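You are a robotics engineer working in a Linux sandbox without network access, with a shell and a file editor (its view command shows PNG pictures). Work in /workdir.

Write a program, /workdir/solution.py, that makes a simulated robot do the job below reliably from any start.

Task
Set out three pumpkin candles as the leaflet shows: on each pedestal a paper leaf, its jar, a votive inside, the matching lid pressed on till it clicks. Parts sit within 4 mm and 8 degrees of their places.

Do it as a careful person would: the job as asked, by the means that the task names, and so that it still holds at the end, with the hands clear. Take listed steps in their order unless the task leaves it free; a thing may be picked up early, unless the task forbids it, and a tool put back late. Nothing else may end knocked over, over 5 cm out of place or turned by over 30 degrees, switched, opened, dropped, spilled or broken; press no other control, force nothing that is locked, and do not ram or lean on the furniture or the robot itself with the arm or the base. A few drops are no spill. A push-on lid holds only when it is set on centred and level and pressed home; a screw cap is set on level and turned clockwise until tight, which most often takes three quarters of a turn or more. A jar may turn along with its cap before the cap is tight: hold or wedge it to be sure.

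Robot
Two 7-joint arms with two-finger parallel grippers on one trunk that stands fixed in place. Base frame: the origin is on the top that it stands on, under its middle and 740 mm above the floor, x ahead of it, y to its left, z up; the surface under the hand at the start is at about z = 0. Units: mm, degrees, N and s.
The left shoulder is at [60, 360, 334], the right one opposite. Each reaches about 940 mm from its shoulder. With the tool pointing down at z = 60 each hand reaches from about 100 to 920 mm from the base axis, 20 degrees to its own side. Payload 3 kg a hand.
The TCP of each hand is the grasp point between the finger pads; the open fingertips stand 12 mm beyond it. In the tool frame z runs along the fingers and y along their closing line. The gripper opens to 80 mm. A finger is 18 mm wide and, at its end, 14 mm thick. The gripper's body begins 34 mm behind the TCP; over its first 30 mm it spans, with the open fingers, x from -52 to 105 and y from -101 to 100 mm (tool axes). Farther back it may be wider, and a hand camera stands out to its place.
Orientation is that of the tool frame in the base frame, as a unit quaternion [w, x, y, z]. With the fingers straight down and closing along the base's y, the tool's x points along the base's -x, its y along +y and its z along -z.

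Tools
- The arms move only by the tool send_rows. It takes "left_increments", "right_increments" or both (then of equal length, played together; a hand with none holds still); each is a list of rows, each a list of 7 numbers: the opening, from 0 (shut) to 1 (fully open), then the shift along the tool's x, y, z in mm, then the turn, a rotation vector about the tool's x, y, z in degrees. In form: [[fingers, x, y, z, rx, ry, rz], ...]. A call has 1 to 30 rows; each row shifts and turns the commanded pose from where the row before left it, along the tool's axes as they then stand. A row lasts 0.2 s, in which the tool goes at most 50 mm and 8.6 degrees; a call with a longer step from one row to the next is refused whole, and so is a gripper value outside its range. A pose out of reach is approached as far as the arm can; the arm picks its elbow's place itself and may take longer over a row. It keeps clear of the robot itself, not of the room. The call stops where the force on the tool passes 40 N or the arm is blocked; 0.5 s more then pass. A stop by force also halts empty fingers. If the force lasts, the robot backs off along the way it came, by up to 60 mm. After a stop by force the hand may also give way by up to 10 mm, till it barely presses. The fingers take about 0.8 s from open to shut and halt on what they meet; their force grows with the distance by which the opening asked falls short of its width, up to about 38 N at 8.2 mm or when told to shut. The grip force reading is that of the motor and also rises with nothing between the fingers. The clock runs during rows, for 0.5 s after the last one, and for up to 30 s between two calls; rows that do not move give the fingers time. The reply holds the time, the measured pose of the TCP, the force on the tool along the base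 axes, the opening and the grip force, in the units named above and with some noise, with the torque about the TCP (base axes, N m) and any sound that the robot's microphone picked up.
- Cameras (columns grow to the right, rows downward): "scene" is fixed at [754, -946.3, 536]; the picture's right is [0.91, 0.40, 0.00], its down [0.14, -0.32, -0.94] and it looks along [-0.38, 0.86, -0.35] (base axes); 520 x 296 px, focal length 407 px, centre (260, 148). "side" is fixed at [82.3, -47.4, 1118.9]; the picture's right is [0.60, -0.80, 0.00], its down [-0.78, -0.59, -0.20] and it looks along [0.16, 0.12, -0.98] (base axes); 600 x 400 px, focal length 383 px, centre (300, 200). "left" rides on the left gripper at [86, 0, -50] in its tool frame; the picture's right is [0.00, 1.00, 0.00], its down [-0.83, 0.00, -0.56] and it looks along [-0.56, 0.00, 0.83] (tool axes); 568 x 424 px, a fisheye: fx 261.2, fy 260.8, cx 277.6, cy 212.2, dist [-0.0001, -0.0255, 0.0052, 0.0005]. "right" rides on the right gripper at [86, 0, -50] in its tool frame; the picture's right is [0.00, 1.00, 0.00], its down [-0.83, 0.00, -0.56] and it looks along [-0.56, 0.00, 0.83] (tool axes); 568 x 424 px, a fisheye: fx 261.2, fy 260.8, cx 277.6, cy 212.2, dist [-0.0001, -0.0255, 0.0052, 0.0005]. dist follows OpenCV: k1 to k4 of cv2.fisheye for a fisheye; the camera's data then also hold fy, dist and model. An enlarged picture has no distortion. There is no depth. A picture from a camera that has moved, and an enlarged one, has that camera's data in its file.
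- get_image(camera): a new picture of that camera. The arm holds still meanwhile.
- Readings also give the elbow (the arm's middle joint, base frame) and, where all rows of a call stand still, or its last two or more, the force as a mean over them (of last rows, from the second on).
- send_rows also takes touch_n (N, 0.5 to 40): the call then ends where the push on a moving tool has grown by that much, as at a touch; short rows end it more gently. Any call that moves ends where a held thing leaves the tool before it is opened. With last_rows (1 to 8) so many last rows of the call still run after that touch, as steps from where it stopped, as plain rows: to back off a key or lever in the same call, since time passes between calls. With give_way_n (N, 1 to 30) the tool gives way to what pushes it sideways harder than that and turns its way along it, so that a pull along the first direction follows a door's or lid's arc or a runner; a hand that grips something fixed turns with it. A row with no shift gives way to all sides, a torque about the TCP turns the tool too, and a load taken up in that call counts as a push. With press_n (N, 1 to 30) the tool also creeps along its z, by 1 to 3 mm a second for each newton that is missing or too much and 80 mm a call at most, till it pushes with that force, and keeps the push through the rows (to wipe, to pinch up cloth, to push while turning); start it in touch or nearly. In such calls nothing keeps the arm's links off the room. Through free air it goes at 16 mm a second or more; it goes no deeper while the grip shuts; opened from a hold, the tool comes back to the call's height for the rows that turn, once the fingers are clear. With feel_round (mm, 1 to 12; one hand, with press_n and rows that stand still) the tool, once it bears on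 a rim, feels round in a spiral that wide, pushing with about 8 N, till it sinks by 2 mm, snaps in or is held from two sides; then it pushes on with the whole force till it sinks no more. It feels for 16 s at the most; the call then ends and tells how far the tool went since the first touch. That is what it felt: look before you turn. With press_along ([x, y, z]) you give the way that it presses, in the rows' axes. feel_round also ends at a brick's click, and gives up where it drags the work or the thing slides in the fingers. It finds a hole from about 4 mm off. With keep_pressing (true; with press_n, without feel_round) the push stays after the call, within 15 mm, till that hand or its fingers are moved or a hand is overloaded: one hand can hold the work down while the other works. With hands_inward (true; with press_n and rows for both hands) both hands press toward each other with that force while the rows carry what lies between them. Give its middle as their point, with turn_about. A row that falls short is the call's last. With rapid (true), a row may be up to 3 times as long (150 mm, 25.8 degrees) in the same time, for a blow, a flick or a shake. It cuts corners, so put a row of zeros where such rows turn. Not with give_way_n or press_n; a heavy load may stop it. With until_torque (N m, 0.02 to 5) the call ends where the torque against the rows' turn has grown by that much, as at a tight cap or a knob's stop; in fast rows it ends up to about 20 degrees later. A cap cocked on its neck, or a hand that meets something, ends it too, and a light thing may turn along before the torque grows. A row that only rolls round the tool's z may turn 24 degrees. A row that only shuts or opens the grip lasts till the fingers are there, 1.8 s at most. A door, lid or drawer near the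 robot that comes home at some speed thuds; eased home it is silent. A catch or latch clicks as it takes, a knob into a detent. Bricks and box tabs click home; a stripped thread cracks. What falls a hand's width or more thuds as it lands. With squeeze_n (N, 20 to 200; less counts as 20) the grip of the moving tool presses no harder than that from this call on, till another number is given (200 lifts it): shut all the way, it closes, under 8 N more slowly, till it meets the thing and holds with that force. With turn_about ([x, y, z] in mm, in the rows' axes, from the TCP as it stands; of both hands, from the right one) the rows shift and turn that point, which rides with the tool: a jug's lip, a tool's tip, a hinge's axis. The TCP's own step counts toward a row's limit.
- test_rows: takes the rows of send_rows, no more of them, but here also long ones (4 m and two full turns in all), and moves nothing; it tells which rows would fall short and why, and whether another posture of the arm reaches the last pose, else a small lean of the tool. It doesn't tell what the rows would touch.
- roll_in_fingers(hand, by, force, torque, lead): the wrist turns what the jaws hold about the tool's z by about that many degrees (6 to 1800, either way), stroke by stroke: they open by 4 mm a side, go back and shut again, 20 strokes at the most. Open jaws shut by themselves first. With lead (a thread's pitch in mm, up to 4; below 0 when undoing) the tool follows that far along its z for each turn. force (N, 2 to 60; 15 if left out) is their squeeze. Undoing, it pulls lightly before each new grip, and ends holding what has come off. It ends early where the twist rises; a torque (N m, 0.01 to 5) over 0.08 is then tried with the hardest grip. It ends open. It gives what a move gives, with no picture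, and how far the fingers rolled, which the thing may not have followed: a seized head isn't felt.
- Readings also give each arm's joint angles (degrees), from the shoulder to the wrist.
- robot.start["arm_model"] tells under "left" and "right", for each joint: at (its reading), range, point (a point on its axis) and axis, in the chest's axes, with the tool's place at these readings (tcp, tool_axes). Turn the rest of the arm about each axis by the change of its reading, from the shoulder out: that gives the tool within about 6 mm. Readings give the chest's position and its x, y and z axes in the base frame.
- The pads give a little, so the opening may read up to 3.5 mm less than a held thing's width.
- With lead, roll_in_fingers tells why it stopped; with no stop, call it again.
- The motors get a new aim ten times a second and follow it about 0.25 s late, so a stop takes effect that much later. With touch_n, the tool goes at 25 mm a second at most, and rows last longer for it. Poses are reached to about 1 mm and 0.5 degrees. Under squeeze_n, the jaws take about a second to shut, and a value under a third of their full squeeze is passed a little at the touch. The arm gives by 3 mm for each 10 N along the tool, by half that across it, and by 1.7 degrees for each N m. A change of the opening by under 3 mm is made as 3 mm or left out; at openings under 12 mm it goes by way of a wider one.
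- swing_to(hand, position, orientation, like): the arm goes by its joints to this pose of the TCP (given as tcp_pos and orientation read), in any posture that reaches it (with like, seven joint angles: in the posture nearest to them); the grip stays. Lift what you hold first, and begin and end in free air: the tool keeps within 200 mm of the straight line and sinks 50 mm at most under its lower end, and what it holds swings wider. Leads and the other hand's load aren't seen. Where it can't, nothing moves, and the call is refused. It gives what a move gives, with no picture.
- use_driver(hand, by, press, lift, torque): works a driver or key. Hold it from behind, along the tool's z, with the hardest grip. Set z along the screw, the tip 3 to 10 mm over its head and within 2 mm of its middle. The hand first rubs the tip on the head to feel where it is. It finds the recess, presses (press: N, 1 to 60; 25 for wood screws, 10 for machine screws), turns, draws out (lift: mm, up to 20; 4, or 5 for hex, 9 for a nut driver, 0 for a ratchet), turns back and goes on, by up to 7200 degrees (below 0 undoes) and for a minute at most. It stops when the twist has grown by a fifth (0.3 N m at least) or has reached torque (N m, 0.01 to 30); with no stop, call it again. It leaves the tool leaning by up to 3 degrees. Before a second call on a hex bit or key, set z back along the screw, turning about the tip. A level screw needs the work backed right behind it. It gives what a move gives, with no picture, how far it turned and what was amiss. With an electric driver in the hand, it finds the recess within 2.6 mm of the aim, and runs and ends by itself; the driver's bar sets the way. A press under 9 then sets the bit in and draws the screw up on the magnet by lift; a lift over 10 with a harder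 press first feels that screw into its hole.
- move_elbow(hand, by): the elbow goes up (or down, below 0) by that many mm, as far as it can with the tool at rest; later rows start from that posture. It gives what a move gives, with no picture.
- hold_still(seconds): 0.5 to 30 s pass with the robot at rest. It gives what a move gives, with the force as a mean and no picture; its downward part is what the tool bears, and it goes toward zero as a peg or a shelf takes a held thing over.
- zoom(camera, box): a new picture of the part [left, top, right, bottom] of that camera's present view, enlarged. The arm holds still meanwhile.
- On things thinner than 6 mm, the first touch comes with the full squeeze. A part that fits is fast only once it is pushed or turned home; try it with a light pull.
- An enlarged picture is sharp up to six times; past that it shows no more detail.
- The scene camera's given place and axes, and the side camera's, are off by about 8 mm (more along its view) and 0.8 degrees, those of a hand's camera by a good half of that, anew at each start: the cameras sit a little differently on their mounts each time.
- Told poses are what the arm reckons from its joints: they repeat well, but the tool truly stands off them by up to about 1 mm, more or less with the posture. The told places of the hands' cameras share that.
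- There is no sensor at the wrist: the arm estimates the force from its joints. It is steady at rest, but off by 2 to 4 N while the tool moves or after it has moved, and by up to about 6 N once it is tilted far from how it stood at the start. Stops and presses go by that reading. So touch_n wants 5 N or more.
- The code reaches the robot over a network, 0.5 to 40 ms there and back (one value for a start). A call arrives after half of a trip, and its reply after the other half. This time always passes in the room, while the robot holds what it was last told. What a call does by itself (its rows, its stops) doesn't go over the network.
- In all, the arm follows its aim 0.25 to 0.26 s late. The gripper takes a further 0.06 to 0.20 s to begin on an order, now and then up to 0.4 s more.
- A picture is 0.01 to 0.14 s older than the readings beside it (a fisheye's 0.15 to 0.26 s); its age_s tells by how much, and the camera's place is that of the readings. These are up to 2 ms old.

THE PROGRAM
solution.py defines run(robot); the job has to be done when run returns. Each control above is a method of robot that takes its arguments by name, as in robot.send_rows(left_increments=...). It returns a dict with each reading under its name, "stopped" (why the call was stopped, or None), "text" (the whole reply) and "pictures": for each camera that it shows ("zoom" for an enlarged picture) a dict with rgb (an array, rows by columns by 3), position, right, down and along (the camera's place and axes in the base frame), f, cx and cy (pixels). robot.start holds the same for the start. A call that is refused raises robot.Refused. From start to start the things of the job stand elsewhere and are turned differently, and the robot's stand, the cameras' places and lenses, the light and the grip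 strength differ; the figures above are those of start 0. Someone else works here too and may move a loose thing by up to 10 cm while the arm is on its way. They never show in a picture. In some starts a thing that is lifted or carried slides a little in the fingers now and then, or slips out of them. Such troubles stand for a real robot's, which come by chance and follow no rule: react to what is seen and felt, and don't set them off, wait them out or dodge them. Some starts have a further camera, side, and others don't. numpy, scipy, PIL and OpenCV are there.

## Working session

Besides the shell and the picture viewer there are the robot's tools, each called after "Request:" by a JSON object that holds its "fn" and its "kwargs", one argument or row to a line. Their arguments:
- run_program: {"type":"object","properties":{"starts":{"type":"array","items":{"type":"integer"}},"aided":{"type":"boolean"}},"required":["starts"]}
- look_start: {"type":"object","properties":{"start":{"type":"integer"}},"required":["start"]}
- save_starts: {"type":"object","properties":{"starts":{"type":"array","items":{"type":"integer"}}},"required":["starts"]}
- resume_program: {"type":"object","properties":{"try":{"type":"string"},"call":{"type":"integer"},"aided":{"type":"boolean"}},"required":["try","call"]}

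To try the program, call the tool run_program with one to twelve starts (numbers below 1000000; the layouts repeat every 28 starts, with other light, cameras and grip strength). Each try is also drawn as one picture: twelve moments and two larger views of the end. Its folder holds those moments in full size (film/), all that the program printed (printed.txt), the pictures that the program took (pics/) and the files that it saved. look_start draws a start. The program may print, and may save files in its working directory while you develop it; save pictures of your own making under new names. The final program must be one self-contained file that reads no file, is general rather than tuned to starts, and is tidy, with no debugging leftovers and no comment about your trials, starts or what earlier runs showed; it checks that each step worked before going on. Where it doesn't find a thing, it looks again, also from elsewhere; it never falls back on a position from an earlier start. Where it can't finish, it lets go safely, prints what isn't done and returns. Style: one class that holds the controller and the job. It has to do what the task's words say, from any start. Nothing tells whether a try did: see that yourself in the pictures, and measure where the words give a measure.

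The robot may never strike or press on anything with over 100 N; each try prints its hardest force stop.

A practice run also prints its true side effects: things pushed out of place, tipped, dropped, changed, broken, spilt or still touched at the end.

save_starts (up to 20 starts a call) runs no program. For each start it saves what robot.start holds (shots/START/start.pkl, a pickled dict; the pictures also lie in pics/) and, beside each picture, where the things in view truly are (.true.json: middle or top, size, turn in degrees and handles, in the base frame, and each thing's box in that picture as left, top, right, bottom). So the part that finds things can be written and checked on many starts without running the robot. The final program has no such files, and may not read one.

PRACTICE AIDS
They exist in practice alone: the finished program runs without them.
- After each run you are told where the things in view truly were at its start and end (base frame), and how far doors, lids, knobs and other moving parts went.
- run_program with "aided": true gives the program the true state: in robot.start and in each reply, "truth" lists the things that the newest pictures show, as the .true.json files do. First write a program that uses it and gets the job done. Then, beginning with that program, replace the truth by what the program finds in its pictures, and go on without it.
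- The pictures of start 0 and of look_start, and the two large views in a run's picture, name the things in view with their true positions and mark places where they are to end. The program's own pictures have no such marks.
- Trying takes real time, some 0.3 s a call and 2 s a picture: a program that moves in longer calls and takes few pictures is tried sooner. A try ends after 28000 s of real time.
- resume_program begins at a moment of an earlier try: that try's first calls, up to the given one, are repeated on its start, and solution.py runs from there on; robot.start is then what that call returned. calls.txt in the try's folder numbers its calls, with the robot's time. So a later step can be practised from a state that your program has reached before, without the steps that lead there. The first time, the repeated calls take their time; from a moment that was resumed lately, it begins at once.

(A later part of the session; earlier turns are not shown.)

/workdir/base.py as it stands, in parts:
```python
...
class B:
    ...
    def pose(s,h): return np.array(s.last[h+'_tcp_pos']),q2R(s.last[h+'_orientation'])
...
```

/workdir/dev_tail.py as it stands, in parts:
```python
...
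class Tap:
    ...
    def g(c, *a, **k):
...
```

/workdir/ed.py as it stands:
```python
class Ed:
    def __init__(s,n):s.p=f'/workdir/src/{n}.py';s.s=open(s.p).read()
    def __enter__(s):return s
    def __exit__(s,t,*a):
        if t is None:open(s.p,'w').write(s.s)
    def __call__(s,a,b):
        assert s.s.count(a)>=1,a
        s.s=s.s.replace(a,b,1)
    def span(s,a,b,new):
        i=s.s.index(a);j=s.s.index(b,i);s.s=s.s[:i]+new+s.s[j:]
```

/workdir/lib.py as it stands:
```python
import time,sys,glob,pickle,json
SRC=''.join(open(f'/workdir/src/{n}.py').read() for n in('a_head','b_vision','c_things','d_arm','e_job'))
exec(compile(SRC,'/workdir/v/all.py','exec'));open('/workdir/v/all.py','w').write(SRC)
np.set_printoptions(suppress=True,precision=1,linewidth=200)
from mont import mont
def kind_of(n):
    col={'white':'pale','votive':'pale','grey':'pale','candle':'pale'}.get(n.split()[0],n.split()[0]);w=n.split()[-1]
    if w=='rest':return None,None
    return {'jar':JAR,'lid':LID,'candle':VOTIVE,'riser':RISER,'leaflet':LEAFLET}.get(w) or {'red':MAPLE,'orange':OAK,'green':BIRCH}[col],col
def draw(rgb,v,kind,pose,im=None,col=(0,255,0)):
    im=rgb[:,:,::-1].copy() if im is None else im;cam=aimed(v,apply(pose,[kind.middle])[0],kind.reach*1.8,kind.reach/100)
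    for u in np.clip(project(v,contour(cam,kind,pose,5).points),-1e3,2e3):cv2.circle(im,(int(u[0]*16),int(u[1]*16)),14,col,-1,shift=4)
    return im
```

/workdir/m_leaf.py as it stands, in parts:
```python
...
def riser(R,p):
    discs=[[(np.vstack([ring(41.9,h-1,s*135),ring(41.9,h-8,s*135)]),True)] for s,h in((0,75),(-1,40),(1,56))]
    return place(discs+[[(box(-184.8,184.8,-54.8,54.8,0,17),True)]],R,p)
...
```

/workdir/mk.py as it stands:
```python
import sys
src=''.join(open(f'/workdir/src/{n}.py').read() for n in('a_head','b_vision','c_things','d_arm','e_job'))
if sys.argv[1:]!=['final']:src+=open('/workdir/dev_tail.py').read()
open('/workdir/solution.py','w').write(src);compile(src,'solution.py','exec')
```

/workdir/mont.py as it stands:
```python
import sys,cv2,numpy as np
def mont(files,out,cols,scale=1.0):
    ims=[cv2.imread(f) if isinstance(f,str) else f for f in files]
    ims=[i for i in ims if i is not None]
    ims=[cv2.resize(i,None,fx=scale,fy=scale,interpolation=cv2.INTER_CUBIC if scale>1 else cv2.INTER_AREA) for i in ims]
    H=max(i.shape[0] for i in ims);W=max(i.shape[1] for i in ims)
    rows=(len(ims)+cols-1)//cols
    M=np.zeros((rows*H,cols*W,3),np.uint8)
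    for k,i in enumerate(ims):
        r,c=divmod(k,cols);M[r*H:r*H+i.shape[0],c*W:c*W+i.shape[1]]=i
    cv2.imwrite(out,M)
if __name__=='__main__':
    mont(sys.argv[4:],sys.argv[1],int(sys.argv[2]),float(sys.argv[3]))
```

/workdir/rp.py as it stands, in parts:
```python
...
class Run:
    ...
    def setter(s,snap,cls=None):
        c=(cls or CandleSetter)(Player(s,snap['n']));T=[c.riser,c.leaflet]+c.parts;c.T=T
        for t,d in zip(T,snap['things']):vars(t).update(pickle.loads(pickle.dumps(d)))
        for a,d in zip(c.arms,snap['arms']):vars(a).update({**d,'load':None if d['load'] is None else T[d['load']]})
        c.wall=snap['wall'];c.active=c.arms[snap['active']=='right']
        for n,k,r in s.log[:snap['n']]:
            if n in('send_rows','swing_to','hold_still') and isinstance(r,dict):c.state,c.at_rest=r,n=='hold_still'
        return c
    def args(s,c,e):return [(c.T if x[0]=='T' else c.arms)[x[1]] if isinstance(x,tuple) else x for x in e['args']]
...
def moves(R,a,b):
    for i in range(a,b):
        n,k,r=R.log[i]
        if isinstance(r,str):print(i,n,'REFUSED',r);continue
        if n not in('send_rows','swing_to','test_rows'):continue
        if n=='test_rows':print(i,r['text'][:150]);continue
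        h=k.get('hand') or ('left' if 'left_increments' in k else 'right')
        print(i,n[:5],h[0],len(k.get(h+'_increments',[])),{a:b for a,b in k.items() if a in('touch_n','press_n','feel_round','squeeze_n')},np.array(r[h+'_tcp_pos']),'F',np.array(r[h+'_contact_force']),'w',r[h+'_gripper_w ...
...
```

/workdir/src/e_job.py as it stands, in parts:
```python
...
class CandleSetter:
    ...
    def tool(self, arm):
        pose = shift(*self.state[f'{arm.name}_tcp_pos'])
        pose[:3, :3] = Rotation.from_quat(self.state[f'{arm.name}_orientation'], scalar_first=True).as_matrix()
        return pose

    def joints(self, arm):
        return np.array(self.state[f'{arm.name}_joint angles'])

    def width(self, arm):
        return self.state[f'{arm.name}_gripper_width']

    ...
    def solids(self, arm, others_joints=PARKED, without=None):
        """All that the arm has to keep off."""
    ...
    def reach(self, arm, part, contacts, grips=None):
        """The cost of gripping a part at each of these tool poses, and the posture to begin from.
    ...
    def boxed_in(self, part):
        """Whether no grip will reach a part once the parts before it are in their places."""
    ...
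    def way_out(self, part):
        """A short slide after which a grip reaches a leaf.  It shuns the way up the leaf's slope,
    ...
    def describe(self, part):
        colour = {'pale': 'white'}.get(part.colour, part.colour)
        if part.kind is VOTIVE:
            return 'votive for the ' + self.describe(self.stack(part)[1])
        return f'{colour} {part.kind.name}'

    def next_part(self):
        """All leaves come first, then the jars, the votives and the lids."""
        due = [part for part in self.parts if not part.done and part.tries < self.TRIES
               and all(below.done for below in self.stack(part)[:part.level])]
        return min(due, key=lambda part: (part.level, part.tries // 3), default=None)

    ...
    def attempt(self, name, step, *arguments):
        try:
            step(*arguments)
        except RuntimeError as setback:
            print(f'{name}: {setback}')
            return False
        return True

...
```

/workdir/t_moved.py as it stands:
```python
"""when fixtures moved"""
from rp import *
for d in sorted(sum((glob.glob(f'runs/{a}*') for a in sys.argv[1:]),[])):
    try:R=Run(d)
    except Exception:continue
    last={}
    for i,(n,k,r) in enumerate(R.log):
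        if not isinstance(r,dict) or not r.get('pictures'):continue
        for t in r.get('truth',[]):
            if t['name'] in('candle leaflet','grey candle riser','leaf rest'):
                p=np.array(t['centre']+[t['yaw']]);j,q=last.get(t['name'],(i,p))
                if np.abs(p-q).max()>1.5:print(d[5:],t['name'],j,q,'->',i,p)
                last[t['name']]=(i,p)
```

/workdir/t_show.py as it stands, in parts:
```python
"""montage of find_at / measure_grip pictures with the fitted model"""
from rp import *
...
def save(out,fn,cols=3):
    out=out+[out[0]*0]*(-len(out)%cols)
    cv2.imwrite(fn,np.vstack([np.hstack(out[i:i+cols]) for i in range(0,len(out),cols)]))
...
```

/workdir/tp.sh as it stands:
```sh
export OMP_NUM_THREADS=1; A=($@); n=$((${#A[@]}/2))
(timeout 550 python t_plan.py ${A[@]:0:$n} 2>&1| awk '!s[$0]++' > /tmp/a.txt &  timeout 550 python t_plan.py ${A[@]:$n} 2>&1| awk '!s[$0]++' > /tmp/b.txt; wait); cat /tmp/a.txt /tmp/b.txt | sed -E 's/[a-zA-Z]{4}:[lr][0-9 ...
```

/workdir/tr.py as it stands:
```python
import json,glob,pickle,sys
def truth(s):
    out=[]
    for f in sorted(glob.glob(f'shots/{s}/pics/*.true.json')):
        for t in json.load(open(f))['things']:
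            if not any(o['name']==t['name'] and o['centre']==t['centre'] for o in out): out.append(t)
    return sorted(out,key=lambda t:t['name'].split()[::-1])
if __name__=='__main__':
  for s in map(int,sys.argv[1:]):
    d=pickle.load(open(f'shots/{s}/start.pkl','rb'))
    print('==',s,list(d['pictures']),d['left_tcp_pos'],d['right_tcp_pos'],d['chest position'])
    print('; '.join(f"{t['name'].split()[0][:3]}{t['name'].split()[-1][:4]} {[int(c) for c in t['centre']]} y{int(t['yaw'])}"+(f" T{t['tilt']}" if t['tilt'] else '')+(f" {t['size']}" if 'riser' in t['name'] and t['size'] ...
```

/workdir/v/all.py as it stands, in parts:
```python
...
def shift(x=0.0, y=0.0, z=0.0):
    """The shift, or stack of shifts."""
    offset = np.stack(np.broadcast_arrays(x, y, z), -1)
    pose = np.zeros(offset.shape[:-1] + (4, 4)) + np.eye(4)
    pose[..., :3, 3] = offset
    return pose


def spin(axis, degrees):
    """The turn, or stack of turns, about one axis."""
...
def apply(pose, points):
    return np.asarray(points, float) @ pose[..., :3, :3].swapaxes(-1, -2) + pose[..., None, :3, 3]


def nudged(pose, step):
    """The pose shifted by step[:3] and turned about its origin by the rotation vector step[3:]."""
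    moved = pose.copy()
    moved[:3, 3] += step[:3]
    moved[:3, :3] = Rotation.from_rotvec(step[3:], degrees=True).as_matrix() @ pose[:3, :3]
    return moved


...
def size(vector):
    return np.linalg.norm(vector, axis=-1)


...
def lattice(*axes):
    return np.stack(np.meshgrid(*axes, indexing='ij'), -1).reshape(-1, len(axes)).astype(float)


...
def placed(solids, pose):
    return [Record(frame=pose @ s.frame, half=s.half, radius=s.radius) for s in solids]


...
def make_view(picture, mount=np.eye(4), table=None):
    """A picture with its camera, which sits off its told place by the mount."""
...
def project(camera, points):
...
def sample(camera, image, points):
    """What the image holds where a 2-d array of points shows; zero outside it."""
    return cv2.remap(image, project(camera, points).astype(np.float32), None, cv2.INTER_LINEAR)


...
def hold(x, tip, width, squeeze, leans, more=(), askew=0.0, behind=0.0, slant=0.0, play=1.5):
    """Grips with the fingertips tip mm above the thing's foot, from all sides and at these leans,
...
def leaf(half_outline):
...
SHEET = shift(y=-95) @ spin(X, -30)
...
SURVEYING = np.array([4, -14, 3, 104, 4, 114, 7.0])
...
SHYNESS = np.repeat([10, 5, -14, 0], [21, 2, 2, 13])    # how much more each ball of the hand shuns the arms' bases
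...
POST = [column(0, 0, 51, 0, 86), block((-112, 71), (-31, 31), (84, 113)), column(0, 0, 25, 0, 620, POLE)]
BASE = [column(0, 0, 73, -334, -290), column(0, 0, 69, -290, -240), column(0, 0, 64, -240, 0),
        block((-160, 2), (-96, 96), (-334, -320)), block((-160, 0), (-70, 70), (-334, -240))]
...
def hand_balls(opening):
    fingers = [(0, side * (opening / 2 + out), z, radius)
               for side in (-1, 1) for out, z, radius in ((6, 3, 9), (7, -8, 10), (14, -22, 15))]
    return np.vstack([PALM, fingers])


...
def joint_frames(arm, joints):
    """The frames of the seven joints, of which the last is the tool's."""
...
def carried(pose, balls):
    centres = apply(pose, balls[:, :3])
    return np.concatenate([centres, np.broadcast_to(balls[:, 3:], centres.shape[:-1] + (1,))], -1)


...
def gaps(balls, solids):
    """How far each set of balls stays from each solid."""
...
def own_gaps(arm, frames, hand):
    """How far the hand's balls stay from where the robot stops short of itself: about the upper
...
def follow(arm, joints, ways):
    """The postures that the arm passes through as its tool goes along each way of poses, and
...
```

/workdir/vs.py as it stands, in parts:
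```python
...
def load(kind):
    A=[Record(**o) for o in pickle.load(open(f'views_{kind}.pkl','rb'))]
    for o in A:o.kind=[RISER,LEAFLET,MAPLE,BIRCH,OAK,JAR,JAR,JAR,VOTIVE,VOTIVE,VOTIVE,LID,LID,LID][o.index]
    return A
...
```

```bash
cd /workdir; ls runs | tail -8; python sc.py 025; python t_moved.py 025; python - <<'E'
from rp import *
for nme in('025_start150','025_start163','025_start159','025_start162'):
    R=Run(nme)
    for i,(n,k,r) in enumerate(R.log):
        if n=='test_rows' and 'every row is in reach' not in r['text']:print(nme,i,r['text'][:230])
E
```

```text
023_start47
024_start0
025_start141
025_start150
025_start159
025_start162
025_start163
025_start167
025_start141 0.5/0 1.0/0 2.2/0 | 0.8/0 0.0/1 0.0/0 | 0.9/0 0.0/0 0.0/0 | t=0
025_start150 0.9/0 1.0/0 1.0/3 | 0.7/0 1.1/2 1.1/0 | 0.9/0 0.0/0 0.0/1 | t=0
025_start159 1.6/4 1.2/2 1.2/1 | 0.7/0 1.2/1 1.2/0 | 0.9/0 1.4/1 1.4/2 | t=0
025_start162 0.9/0 2.4/1 2.4/1 | 0.7/0 1.2/1 1.2/0 | 1.5/0 0.0/1 0.0/1 | t=0
025_start163 2.5/1 1.3/2 1.3/1 | 0.7/1 1.3/0 1.3/1 | 1.2/1 1.0/1 1.0/0 | t=0
025_start167 0.6/0 0.5/1 0.5/2 | 0.4/0 0.9/0 0.9/1 | 1.5/0 1.4/1 1.4/2 | t=0
025_start141 leaf rest 108 [460. 457.   8. -88.] -> 116 [464. 459.   8. -89.]
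025_start150 leaf rest 165 [253. 197.   8. -85.] -> 173 [254. 193.   8. -84.]
025_start167 leaf rest 113 [390. 531.   8. -92.] -> 121 [397. 539.   8. -95.]
025_start150 126 right hand would fall short: row 5 (row 5: the arm would meet the robot's body; short by 7.0 mm and 0.0 degrees; no clear posture reaches the last pose from here)
025_start150 136 left hand would fall short: row 4, 6 (row 4: the arm would meet the robot's body; short by 4.0 mm and 0.0 degrees; no clear posture reaches the last pose from here)
025_start150 143 left hand would fall short: row 3 (row 3: the arm would meet the robot's body; short by 7.0 mm and 0.0 degrees; no clear posture reaches the last pose from here)
025_start150 153 right hand would fall short: row 4, 6 (row 4: the arm would meet the robot's body; short by 8.0 mm and 0.0 degrees; no clear posture reaches the last pose from here)
025_start150 159 right hand would fall short: row 6 (row 6: the arm would meet the robot's body; short by 15.0 mm and 0.0 degrees; no clear posture reaches the last pose from here; it does with the tool turned by [5.0, 14.0, 4.0] degrees about the
025_start150 179 right hand would fall short: row 3, 5 (row 3: the arm would meet the robot's body; short by 4.0 mm and 0.0 degrees; no clear posture reaches the last pose from here; it does with the tool turned by [15.0, 1.0, -4.0] degrees about 
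025_start150 188 right hand would fall short: row 5 (row 5: the arm would meet the robot's body; short by 12.0 mm and 0.0 degrees; no clear posture reaches the last pose from here; it does with the tool turned by [9.0, 8.0, 9.0] degrees about the 
025_start163 145 left hand would fall short: row 4, 5 (row 4: the arm would meet the robot's body; short by 10.0 mm and 0.0 degrees; no clear posture reaches the last pose from here; it does with the tool turned by [9.0, 10.0, 8.0] degrees about t
025_start163 154 right hand would fall short: row 5, 6 (row 5: the arm would meet the robot's body; short by 11.0 mm and 0.0 degrees; no clear posture reaches the last pose from here; it does with the tool turned by [5.0, 12.0, 7.0] degrees about 
025_start163 163 right hand would fall short: row 4, 5 (row 4: the arm would meet the robot's body; short by 11.0 mm and 0.0 degrees; no clear posture reaches the last pose from here; it does with the tool turned by [1.0, 11.0, 11.0] degrees about
025_start159 182 left hand would fall short: row 3 (row 3: the arm would meet the robot's body; short by 11.0 mm and 0.0 degrees; no clear posture reaches the last pose from here; it does with the tool turned by [-7.0, -13.0, -1.0] degrees about t
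025_start159 298 right hand would fall short: row 4, 5 (row 4: the arm would meet the robot's body; short by 13.0 mm and 0.0 degrees; no clear posture reaches the last pose from here; it does with the tool turned by [13.0, 4.0, 5.0] degrees about 
025_start162 220 right hand would fall short: row 4, 5 (row 4: the arm would meet the robot's body; short by 13.0 mm and 0.0 degrees; no clear posture reaches the last pose from here; it does with the tool turned by [10.0, 11.0, 0.0] degrees about
```

```bash
cd /workdir; cat > t_self.py <<'E'
from rp import *
import re
D=[]
for d in sorted(glob.glob('runs/01[3457]*')+glob.glob('runs/02[5-9]*')+glob.glob('runs/0[3-9]*')):
    try:R=Run(d)
    except Exception:continue
    if not R.events:continue
    c=R.setter(R.events[0]['before']) if 'staged' in R.events[0]['before']['things'][2] else None
    if c is None:continue
    for i,(n,k,r) in enumerate(R.log):
        if n in('send_rows','swing_to','hold_still') and isinstance(r,dict):c.state=r
        if n!='test_rows' or not isinstance(r,dict):continue
        key=next(iter(k));arm=c.arms[key[0]=='r'];T=c.tool(arm);W=[]
        for row in k[key]:T=T@nudged(np.eye(4),np.array(row[1:],float));W.append(T)
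        W=np.array(W);ok='every row is in reach' in r['text']
        if not ok and "robot's body" not in r['text']:print(d,i,r['text'][:150]);continue
        bad=None if ok else int(re.search(r'row (\d+)',r['text'])[1])-1
        q,s=follow(arm,c.joints(arm)[None],W[None])
        D.append(dict(d=d,i=i,arm=arm,W=W,q=q[0],bad=bad,w=c.width(arm),text=r['text'],sh=[a.shoulder for a in c.arms]))
pickle.dump(D,open('self.pkl','wb'));print(len(D))
rows=[]
for e in D:
    fr=joint_frames(e['arm'],e['q']);hand=carried(e['W'],hand_balls(e['w']));g=own_gaps(e['arm'],fr,hand)
    x,y,z,rad=np.moveaxis(hand[:,:38],-1,0);fb=np.hypot(x-e['arm'].shoulder[0,3],np.abs(y)-360)-rad-SHYNESS-np.interp(z,(0,140),(110,86))
    j=e['bad'] if e['bad'] is not None else fb.min(1).argmin();b=fb[j].argmin()
    post=gaps(hand,POST)[j].min()
    if e['bad'] is not None or fb.min()<4:rows.append((e['bad'] is None,fb[j].min(),f"{e['d'][5:]} {e['i']} {e['arm'].name[0]} ball {b} z {z[j,b]:.0f} az {np.degrees(np.arctan2(np.abs(y[j,b])-360,x[j,b]-60)):.0f} arm {g[j,0]:.0f} post {post:.0f} tcp {e['W'][j,:3,3].round()} w {e['w']:.0f}"))
for r in sorted(rows):print(r[0],round(r[1]),r[2])
E
python t_self.py
```

```text
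918
False 3 025_start150 126 r ball 32 z 37 az -87 arm 264 post 40 tcp [ 87. 247.  44.] w 31
False 5 025_start150 136 l ball 23 z 171 az -87 arm 59 post 50 tcp [ 87. 247.  73.] w 32
False 5 025_start150 179 r ball 23 z 160 az -99 arm 323 post 85 tcp [ 88. 234.  73.] w 31
False 5 025_start150 153 r ball 23 z 171 az -89 arm 269 post 80 tcp [ 88. 247.  73.] w 31
False 6 025_start150 188 r ball 23 z 140 az -85 arm 272 post 34 tcp [ 88. 234.  43.] w 31
False 6 025_start150 143 l ball 35 z 76 az -66 arm 80 post 65 tcp [ 87. 246.  73.] w 32
False 7 014_start106 206 r ball 23 z 138 az -81 arm 344 post 84 tcp [110. 223.  50.] w 80
False 7 014_start99 208 r ball 23 z 138 az -93 arm 289 post 37 tcp [ 48. 208.  50.] w 80
False 9 015_start43 173 r ball 23 z 138 az -93 arm 287 post 35 tcp [ 48. 205.  50.] w 80
False 11 015_start50 208 r ball 23 z 138 az -83 arm 350 post 82 tcp [110. 221.  50.] w 80
False 11 025_start162 220 r ball 23 z 138 az -84 arm 351 post 81 tcp [109. 220.  49.] w 80
False 12 017_start131 268 r ball 23 z 139 az -79 arm 303 post 40 tcp [ 63. 208.  50.] w 80
False 12 025_start159 182 l ball 15 z 88 az 130 arm 126 post 100 tcp [ 40. 527.  54.] w 31
False 12 014_start103 146 l ball 15 z 88 az 131 arm 120 post 100 tcp [ 39. 527.  54.] w 32
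False 12 025_start159 298 r ball 23 z 138 az -78 arm 300 post 40 tcp [ 63. 208.  49.] w 80
False 12 017_start47 265 r ball 23 z 139 az -79 arm 300 post 40 tcp [ 62. 208.  50.] w 80
False 12 017_start131 150 l ball 15 z 88 az 131 arm 125 post 100 tcp [ 39. 527.  54.] w 31
False 12 015_start47 250 r ball 23 z 139 az -78 arm 314 post 41 tcp [ 63. 208.  50.] w 80
False 13 013_start75 467 r ball 23 z 138 az -79 arm 311 post 38 tcp [ 63. 207.  50.] w 80
False 13 013_start79 180 r ball 23 z 146 az -96 arm 316 post 67 tcp [ 73. 210.  57.] w 32
False 13 017_start47 171 l ball 15 z 88 az 130 arm 124 post 100 tcp [ 39. 527.  53.] w 32
False 13 013_start75 214 l ball 15 z 89 az 130 arm 128 post 100 tcp [ 40. 528.  55.] w 32
False 13 014_start103 462 r ball 23 z 138 az -79 arm 310 post 39 tcp [ 63. 207.  50.] w 80
False 13 013_start75 209 l ball 15 z 88 az 130 arm 129 post 100 tcp [ 40. 529.  54.] w 32
False 14 015_start47 155 l ball 15 z 89 az 130 arm 124 post 100 tcp [ 38. 528.  54.] w 32
False 14 025_start150 159 r ball 23 z 95 az -114 arm 318 post 51 tcp [ 56. 189.  29.] w 31
False 14 025_start163 163 r ball 23 z 138 az -77 arm 259 post 40 tcp [ 82. 227.  40.] w 32
False 14 025_start163 154 r ball 35 z 38 az -71 arm 297 post 64 tcp [ 83. 227.  40.] w 32
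False 14 025_start163 145 l ball 23 z 138 az -81 arm 91 post 52 tcp [ 83. 227.  39.] w 32
False 14 017_start135 147 r ball 15 z 91 az -67 arm 322 post 61 tcp [ 37. 196.  39.] w 32
False 15 017_start122 121 r ball 8 z 78 az -100 arm 310 post 50 tcp [130. 218.  45.] w 32
False 16 013_start66 120 r ball 23 z 135 az -58 arm 306 post 51 tcp [128. 219.  45.] w 32
False 18 017_start135 118 r ball 23 z 141 az -97 arm 326 post 59 tcp [ 83. 187.  68.] w 32
False 21 017_start135 123 r ball 23 z 121 az -86 arm 315 post 46 tcp [ 85. 172.  49.] w 32
False 22 013_start79 159 r ball 23 z 124 az -86 arm 312 post 45 tcp [ 84. 171.  51.] w 32
True 1 015_start47 635 l ball 15 z 198 az 33 arm 6 post 100 tcp [213. 353. 155.] w 9
True 2 015_start50 129 l ball 35 z 36 az 46 arm 120 post 100 tcp [157. 429.  43.] w 32
True 2 025_start150 166 r ball 0 z 95 az -68 arm 344 post 43 tcp [ 57. 189.  30.] w 31
True 2 014_start106 129 l ball 35 z 37 az 46 arm 120 post 100 tcp [157. 429.  43.] w 31
True 3 025_start162 139 l ball 35 z 35 az 51 arm 117 post 100 tcp [149. 437.  41.] w 31
True 3 017_start135 130 r ball 0 z 72 az -54 arm 352 post 51 tcp [ 81. 193.  19.] w 32
True 3 015_start43 396 r ball 7 z 218 az -22 arm 410 post 100 tcp [253. 310. 166.] w 8
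True 3 025_start159 517 l ball 7 z 104 az -27 arm 390 post 100 tcp [ 178. -231.   38.] w 36
True 3 015_start47 474 r ball 8 z 197 az -31 arm 414 post 100 tcp [208. 374. 152.] w 9
True 4 015_start47 598 l ball 15 z 175 az 39 arm 67 post 100 tcp [210. 359. 148.] w 36
True 4 017_start135 156 r ball 15 z 74 az -66 arm 307 post 32 tcp [ 39. 196.  25.] w 32
True 4 014_start103 725 l ball 8 z 90 az -19 arm 432 post 100 tcp [ 178. -234.   39.] w 36
```

```bash
cd /workdir; cat > t_self2.py <<'E'
from lib import *
D=pickle.load(open('self.pkl','rb'))
def feat(e):
    W=e['W'] if e['bad'] is None else e['W'][e['bad']:e['bad']+1]
    hand=carried(W,hand_balls(e['w']));x,y,z,rad=np.moveaxis(hand,-1,0)
    r=np.hypot(x-60,np.abs(y)-360)-rad
    rear=gaps(hand,placed(BASE[3:],e['sh'][0])+placed(BASE[3:],e['sh'][1])).min()
    j=r[:,23].argmin();k=r[:,25:32].min(1).argmin()
    return r[j,23],z[j,23],r[:,:21].min(),r[:,21:23].min(),r[:,25:32].min(),r[:,32:].min(),rear,gaps(hand,POST).min(),gaps(hand[:,25:32],POST).min()
F=np.array([feat(e) for e in D]);bad=np.array([e['bad'] is not None for e in D])
print('cam camz palm conn wrist fing rear post wristpost')
for f,e in zip(F[bad],[e for e in D if e['bad'] is not None]):print(f.round(),e['d'][5:],e['arm'].name[0],e['text'].split('short by')[1][:5])
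print('pass');print(np.sort(F[~bad],0)[:8].round())
print(F[~bad][np.argsort(F[~bad,0])[:14]].round())
E
python t_self2.py
```

```text
cam camz palm conn wrist fing rear post wristpost
[ 89. 135. 123. 188. 130. 135.  51.  51.  51.] 013_start66 r  15.0
[132. 155. 118. 195. 171. 142.  16. 100. 100.] 013_start75 l  10.0
[131. 155. 118. 195. 170. 141.  16. 100. 100.] 013_start75 l  11.0
[ 85. 138. 138. 191. 133. 132.  37.  38.  38.] 013_start75 r  12.0
[ 96. 124. 172. 220. 137. 179.  35.  45.  45.] 013_start79 r  5.0 
[ 85. 146. 131. 187. 130. 132.  40.  67.  75.] 013_start79 r  6.0 
[130. 154. 117. 194. 169. 140.  14. 100. 100.] 014_start103 l  13.0
[ 85. 138. 137. 191. 133. 131.  38.  39.  39.] 014_start103 r  12.0
[ 79. 138. 130. 184. 126. 124.  33.  88. 100.] 014_start106 r  12.0
[ 80. 138. 149. 194. 133. 147.  32.  37.  37.] 014_start99 r  12.0
[ 82. 138. 151. 196. 135. 150.  33.  35.  35.] 015_start43 r  12.0
[132. 154. 118. 195. 171. 142.  16. 100. 100.] 015_start47 l  11.0
[ 85. 139. 134. 189. 131. 129.  38.  41.  41.] 015_start47 r  13.0
[ 83. 138. 125. 183. 126. 121.  34.  87. 100.] 015_start50 r  12.0
[ 91. 136. 122. 189. 131. 135.  50.  50.  50.] 017_start122 r  15.0
[130. 154. 117. 194. 169. 140.  15. 100. 100.] 017_start131 l  12.0
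[ 84. 139. 135. 189. 131. 130.  37.  40.  40.] 017_start131 r  12.0
[ 90. 141. 142. 201. 122. 155.  40.  59.  84.] 017_start135 r  11.0
[ 96. 121. 171. 220. 136. 179.  33.  46.  46.] 017_start135 r  7.0 
[ 92. 113. 119. 190. 118. 141.  14.  61.  61.] 017_start135 r  15.0
[131. 154. 118. 195. 170. 141.  15. 100. 100.] 017_start47 l  11.0
[ 84. 139. 135. 190. 131. 130.  37.  40.  40.] 017_start47 r  13.0
[ 77. 141. 128. 165. 142. 106.  22.  40.  40.] 025_start150 r  7.0 
[ 77. 171. 128. 165. 142. 104.  34.  50.  50.] 025_start150 l  4.0 
[ 92. 173. 131. 166. 155. 103.  42.  65.  65.] 025_start150 l  7.0 
[ 77. 171. 124. 164. 139. 103.  41.  80.  80.] 025_start150 r  8.0 
[ 94.  95. 131. 197. 126. 150.  13.  51.  51.] 025_start150 r  15.0
[ 77. 160. 107. 166. 119. 109.  49.  85. 100.] 025_start150 r  4.0 
[ 78. 140. 135. 176. 140. 115.  28.  34.  34.] 025_start150 r  12.0
[130. 154. 117. 194. 169. 140.  15. 100. 100.] 025_start159 l  11.0
[ 85. 138. 135. 190. 131. 130.  37.  40.  40.] 025_start159 r  13.0
[ 84. 138. 125. 183. 127. 121.  34.  87. 100.] 025_start162 r  13.0
[ 87. 138. 144. 183. 149. 125.  38.  52.  52.] 025_start163 l  10.0
[ 89. 138. 134. 180. 147. 118.  38.  64.  64.] 025_start163 r  11.0
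[ 87. 138. 139. 181. 147. 120.  32.  40.  40.] 025_start163 r  11.0
pass
[[ 77.  35.  97. 104.  91. 106.  27.  -3.   3.]
 [ 79.  35.  99. 105.  92. 106.  28.  -2.   4.]
 [ 80.  35.  99. 106.  98. 106.  28.   1.   4.]
 [ 82.  44. 100. 109.  99. 111.  31.   1.   5.]
 [ 82.  46. 102. 110.  99. 111.  32.   2.   5.]
 [ 82.  47. 104. 120. 101. 114.  34.   2.   5.]
 [ 89.  47. 104. 120. 106. 114.  36.   2.   5.]
 [ 90.  47. 104. 122. 107. 114.  41.   3.   5.]]
[[ 77. 224. 146. 191. 130. 141. 100. 100. 100.]
 [ 79. 153. 136. 176. 142. 118.  32. 100. 100.]
 [ 80. 195. 136. 188. 129. 131. 100. 100. 100.]
 [ 82. 165. 137. 189. 131. 131. 100. 100. 100.]
 [ 82. 196. 137. 189. 130. 132. 100. 100. 100.]
 [ 82. 195. 137. 189. 130. 132. 100. 100. 100.]
 [ 89. 142. 139. 176. 155. 114.  27.  14.  14.]
 [ 90. 153. 159. 205. 143. 159.  28.  21.  21.]
 [ 92. 220. 107. 180. 122. 134. 100. 100. 100.]
 [ 92. 191. 108. 180. 124. 134. 100. 100. 100.]
 [ 93. 123. 112. 172. 141. 111.  31.  64.  76.]
 [ 93. 221. 107. 180. 124. 133. 100. 100. 100.]
 [ 94. 171. 136. 168. 161. 106.  71. 100. 100.]
 [ 94. 170. 136. 167. 161. 106.  65. 100. 100.]]
```

```bash
cd /workdir; python - <<'E'
from ed import Ed
with Ed('d_arm') as r:
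    r("SHYNESS = np.repeat([10, 5, -14, 0], [21, 2, 2, 13])","SHYNESS = np.repeat([10, 5, 2], [21, 4, 13])")
with Ed('e_job') as r:
    r("TRIES = 14 ","TRIES = 20 ")
E
python t_self.py | awk '$1=="False"{print $1,$2,$3,$4,$5,$6,$7}' | tr '\n' ';'; bash tp.sh $(seq 0 27)
```

```text
False -14 025_start150 136 l ball 23;False -14 025_start150 179 r ball 23;False -14 025_start150 126 r ball 23;False -14 025_start150 153 r ball 23;False -13 025_start150 188 r ball 23;False -12 014_start106 206 r ball 23;False -12 014_start99 208 r ball 23;False -10 015_start43 173 r ball 23;False -8 015_start50 208 r ball 23;False -8 025_start162 220 r ball 23;False -7 017_start131 268 r ball 23;False -7 025_start159 298 r ball 23;False -7 017_start47 265 r ball 23;False -7 015_start47 250 r ball 23;False -6 013_start75 467 r ball 23;False -6 013_start79 180 r ball 23;False -6 014_start103 462 r ball 23;False -5 025_start150 159 r ball 23;False -5 025_start163 163 r ball 23;False -5 025_start163 145 l ball 23;False -3 017_start135 147 r ball 23;False -3 013_start66 120 r ball 23;False -3 025_start163 154 r ball 23;False -1 017_start135 118 r ball 23;False -1 017_start122 121 r ball 23;False 1 025_start150 143 l ball 23;False 2 017_start135 123 r ball 23;False 3 013_start79 159 r ball 23;False 12 025_start159 182 l ball 15;False 12 014_start103 146 l ball 15;False 12 017_start131 150 l ball 15;False 13 017_start47 171 l ball 15;False 13 013_start75 214 l ball 15;False 13 013_start75 209 l ball 15;False 14 015_start47 155 l ball 15;
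== 0 OK    greL:l45/6+3 oraL:l45/6+5 | cpu 17 robot 289 swings 72 
== 1 OK    DRAG oraL:l58/9>> | cpu 21 robot 311 swings 73 
== 2 OK    whiJ:l30/6+1 | cpu 15 robot 282 swings 68 
== 3 OK    | cpu 17 robot 290 swings 68 
== 4 OK    whiJ:r95/22>> whiJ:l45/7+4 | cpu 21 robot 315 swings 77 
== 5 OK    | cpu 18 robot 264 swings 62 
== 6 OK    oraL:r30/6+2 | cpu 14 robot 273 swings 65 
== 7 OK    votV:l15/6+3 bluL:l26/6+6 | cpu 15 robot 275 swings 65 
== 8 OK    oraL:l30/8+5 | cpu 15 robot 277 swings 69 
== 9 OK    oraL:l15/6+1 oraJ:l45/6+3 whiL:r30/4>> | cpu 15 robot 292 swings 71 
== 10 OK    DRAG oraL:r33/14+12 whiL:r59/8+7 | cpu 21 robot 290 swings 74 
== 11 OK    | cpu 15 robot 278 swings 62 
== 12 OK    | cpu 15 robot 265 swings 61 
== 13 OK    | cpu 16 robot 278 swings 66 
== 14 OK    oraL:r15/9+5 | cpu 16 robot 283 swings 66 
== 15 OK    greL:l45/4+6 oraL:l45/11+7 whiJ:l45/8+3 | cpu 16 robot 312 swings 83 
== 16 OK    oraL:l45/9+6 | cpu 15 robot 273 swings 66 
== 17 OK    oraJ:r30/8+2 | cpu 16 robot 290 swings 66 
== 18 OK    | cpu 17 robot 261 swings 68 
== 19 OK    votV:l45/7>> redL:l0/1>> oraL:l45/6+4 oraJ:r30/8+2 whiL:l0/0>> whiL:r20/7+8 bluL:l26/4>> | cpu 26 robot 443 swings 128 
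== 20 OK    oraJ:r24/7+2 | cpu 17 robot 270 swings 60 
== 21 OK    | cpu 16 robot 251 swings 56 
== 22 OK    DRAG oraL:l58/8>> | cpu 22 robot 297 swings 72 
== 23 OK    DRAG DRAG oraL:l58/10>> | cpu 23 robot 339 swings 89 
== 24 OK    whiL:r29/8>> bluL:l15/6+1 | cpu 16 robot 289 swings 69 
== 25 OK    | cpu 15 robot 290 swings 76 
== 26 OK    | cpu 16 robot 289 swings 66 
== 27 OK    DRAG oraL:l58/15>> | cpu 24 robot 334 swings 96 
```

```bash
cd /workdir; python - <<'E'
from ed import Ed
with Ed('e_job') as r:
    r.span("        poses, grips = shift(*steps.T) @ part.pose","        return shift(*steps[","""        poses, coarse = shift(*steps.T) @ part.pose, part.kind.hold.sets[0]
        takes = [min((self.reach(arm, part, pose @ coarse.grips, coarse.grips)[0] + coarse.cost).min()
                     for arm in self.arms) for pose in poses]
        room = gaps(carried(poses, part.kind.balls), self.solids(self.active, without=part)[1:]).min(1)
        cost = np.minimum(takes, 60) + size(steps) / 5 + np.maximum(-steps @ part.pose[:3, 2], 0) - np.minimum(room, 5)
""")
E
python - <<'E'
from rp import *
for nme in('025_start150','025_start141','025_start162','025_start163','025_start167'):
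    R=Run(nme);e=[e for e in R.events if e['name']=='drag'][0];c=R.setter(e['before']);p=R.args(c,e)[0];t=time.time()
    print(nme,[c.way_out(p)[:2,3] for _ in range(2)],time.time()-t)
E
bash tp.sh 1 10 22 23 27 19
```

```text
025_start150 [array([-15., -26.]), array([-15., -26.])] 4.253676176071167
025_start141 [array([15., 26.]), array([30.,  0.])] 4.608525991439819
025_start162 [array([15., 26.]), array([15., 26.])] 3.9672305583953857
025_start163 [array([ 26., -15.]), array([ 22.5, -39. ])] 4.176455736160278
025_start167 [array([15., 26.]), array([15., 26.])] 4.168165445327759

== 1 OK    DRAG oraL:l58/9>> | cpu 21 robot 311 swings 73 
== 10 OK    DRAG oraL:r33/14+12 whiL:r59/8+7 | cpu 21 robot 290 swings 74 
== 22 OK    DRAG oraL:l58/8>> | cpu 20 robot 297 swings 72 
== 23 OK    DRAG oraL:l58/12+7 | cpu 18 robot 309 swings 84 
== 27 OK    DRAG oraL:l58/15>> | cpu 24 robot 334 swings 96 
== 19 OK    votV:l45/7>> redL:l0/1>> oraL:l45/6+4 oraJ:r30/8+2 whiL:l0/0>> whiL:r20/7+8 bluL:l26/4>> | cpu 22 robot 443 swings 128 
```

```bash
cd /workdir; grep -l "slipped\|not held\|not where\|otherwise" runs/*/printed.txt | while read f; do echo "$f: $(grep -h 'slipped\|not held\|not where\|otherwise' $f | tr '\n' ';' | cut -c1-200)"; done; python - <<'E'
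from rp import *
for d in sorted(glob.glob('runs/01[3457]*')+glob.glob('runs/025*')):
    R=Run(d)
    for e in R.events:
        if 'slipped' in e.get('error','') and e['name'] in('pick','place','nudge'):
            n=e['after']['n'];print(d,e['name']);moves(R,n-2,n)
E
```

```text
runs/011_start0/printed.txt: orange lid: it lies otherwise than it seemed;orange lid: it lies otherwise than it seemed;orange lid: it lies otherwise than it seemed;orange lid: it lies otherwise than it seemed;orange lid: it lies 
runs/013_start60/printed.txt: orange leaf: it lies otherwise than it seemed;orange leaf: it lies otherwise than it seemed;orange leaf: it lies otherwise than it seemed;orange leaf: it lies otherwise than it seemed;white jar: the w
runs/013_start79/printed.txt: orange leaf: it is not held as it should be;orange leaf: it is not held as it should be;
runs/014_start103/printed.txt: red leaf: it slipped out of the fingers;
runs/014_start106/printed.txt: orange leaf: the orange leaf is not where it was;blue jar: the blue jar is not where it was;
runs/014_start108/printed.txt: white lid: it lies otherwise than it seemed;white lid: it lies otherwise than it seemed;white lid: it lies otherwise than it seemed;white lid: it lies otherwise than it seemed;white lid: it lies other
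runs/014_start85/printed.txt: orange leaf: it is not held as it should be;orange leaf: it is not held as it should be;
runs/014_start89/printed.txt: white lid: the white lid is not where it was;
runs/014_start99/printed.txt: green leaf: it is not held as it should be;green leaf: it is not held as it should be;
runs/015_start108/printed.txt: votive for the orange jar: the votive for the orange jar is not where it was;
runs/015_start47/printed.txt: votive for the blue jar: it slipped out of the fingers;white lid: it is not held as it should be;blue lid: it slipped out of the fingers;
runs/015_start50/printed.txt: orange leaf: the orange leaf is not where it was;
runs/016_start50/printed.txt: 0 126 12 the blue lid is not where it was;
runs/017_start131/printed.txt: red leaf: the red leaf is not where it was;
runs/017_start135/printed.txt: orange leaf: the orange leaf is not where it was;
runs/017_start32/printed.txt: votive for the blue jar: the votive for the blue jar is not where it was;
runs/025_start162/printed.txt: votive for the white jar: it slipped out of the fingers;
runs/013_start60 pick
432 send_ l 1 {'squeeze_n': 200} [453.3  37.4  38.2] F [ 0.  -0.2 -0.3] w 8.5  
433 send_ l 5 {} [461.1  31.  105.7] F [-0.9  0.5  0.2] w 0.0 stopped in row 4 (left hand): the held thing left the tool; the commanded pose is now the measured one 
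runs/014_start103 pick
347 send_ r 1 {'squeeze_n': 20} [ 539.9 -221.8   26.2] F [-0.5 -1.6  1.2] w 3.4  
348 send_ r 6 {} [ 543.8 -207.3  113.2] F [-2.  -0.6  1. ] w 0.0 stopped in row 6 (right hand): the held thing left the tool; the commanded pose is now the measured one 
runs/015_start47 pick
388 send_ r 1 {'squeeze_n': 20} [414.4 -53.4  31. ] F [-1.6  0.6 -1.5] w 35.6  
389 send_ r 6 {} [413.9 -53.2 108.7] F [-1.6  0.2 -1.1] w 18.7 stopped in row 6 (right hand): the held thing left the tool; the commanded pose is now the measured one 
runs/015_start47 pick
556 send_ r 1 {'squeeze_n': 200} [ 344.4 -118.3   39.2] F [-1.9  0.6 -0.5] w 8.6  
557 send_ r 6 {} [363.4 -98.8 116.9] F [-1.7  0.7 -0.2] w 0.0 stopped in row 6 (right hand): the held thing left the tool; the commanded pose is now the measured one 
runs/025_start162 place
283 send_ r 6 {} [476.7  64.9  88. ] F [ 2.8  3.1 -0.8] w 20.2 stopped in row 4 (right hand): the held thing left the tool; the commanded pose is now the measured one 
284 swing r 0 {} [476.1  64.9 138.5] F [ 2.2  0.8 -1.3] w 0.0  
```

```bash
cd /workdir; python - <<'E'
from ed import Ed
with Ed('e_job') as r:
    r("""        if part and self.width(arm) < 0.55 * part.kind.hold.width:""","""        if part and ('left the tool' in str(self.state['stopped']) or self.width(arm) < 0.55 * part.kind.hold.width):""")
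    r("""    TRIES = 20 ""","""    SETBACKS = (RuntimeError, ValueError, IndexError, cv2.error)    # the others come of unusable pictures
    TRIES = 20 """)
    r("""            except RuntimeError as setback:
                if not arm.load:""","""            except self.SETBACKS as setback:
                if not arm.load:""")
    r("""        except RuntimeError as setback:
            print(f'{name}""","""        except self.SETBACKS as setback:
            print(f'{name}""")
    r.span("    def run(self):","        undone = [",'''    def prepare(self):
        """Finds all parts, and sets aside those that would be out of reach when their turn comes."""
        self.attempt('survey', self.seek, self.parts, 10)
        self.raised = [leaf.pose[:3, 3] for leaf in self.parts[:3] if leaf.pose is not None]
        for part in self.parts[3:]:
            for _ in range(3):
                if part.pose is not None and self.boxed_in(part):
                    self.attempt(self.describe(part), self.advance, part, True)

    def work(self):
        """Goes on until each part is done or has had its tries."""
        while part := self.next_part():
            if self.riser.doubts > 1:
                self.attempt('riser', self.follow_riser)
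            part.tries += 1
            self.attempt(self.describe(part), self.advance, part)
            if self.active.load:
                self.attempt(self.describe(part), self.put_down, self.active, None)

    def run(self):
        postures_above = SURVEYING + np.outer([0, -20, 20, -35], np.eye(7)[0])
        if any(self.attempt('survey', self.survey, posture) for posture in postures_above):
            self.prepare()
            self.work()
            for lid in self.parts[-3:]:
                if lid.mounted:
                    self.attempt('last look', self.judge, lid)
            self.work()
            self.attempt('parking', self.park, self.active)
''')
E
python mk.py; cat > t_lf4.py <<'E'
from lib import *
from tr import truth
from t_show import save
out=[]
for s in range(28):
    st=pickle.load(open(f'shots/{s}/start.pkl','rb'));t=next(t for t in truth(s) if 'leaflet' in t['name']);T=shift(*t['centre'][:2])@spin(Z,t['yaw'])@SHEET
    g=lattice(np.linspace(306,0,190),np.linspace(-210,210,260));P=apply(T,np.column_stack([g[:,1],0*g[:,0],g[:,0]])).reshape(190,260,3)
    best=None
    for c,p in st['pictures'].items():
        v=make_view(p);u=project(v,P[[0,0,-1,-1],[0,-1,-1,0]]);ins=sample(v,v.open,P).mean()
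        front=(v.pose[:3,3]-T[:3,3])@T[:3,1]<0
        a=abs(cv2.contourArea(u.astype(np.float32)))*ins**4*front
        if best is None or a>best[0]:best=(a,sample(v,np.ascontiguousarray(p['rgb']),P)[:,:,::-1].copy(),c)
    cv2.putText(best[1],f'{s}',(3,185),0,.5,(0,0,255),2);out.append(best[1])
save(out,'v/a.png',6)
E
python t_lf4.py
```

```text
(no output)
```

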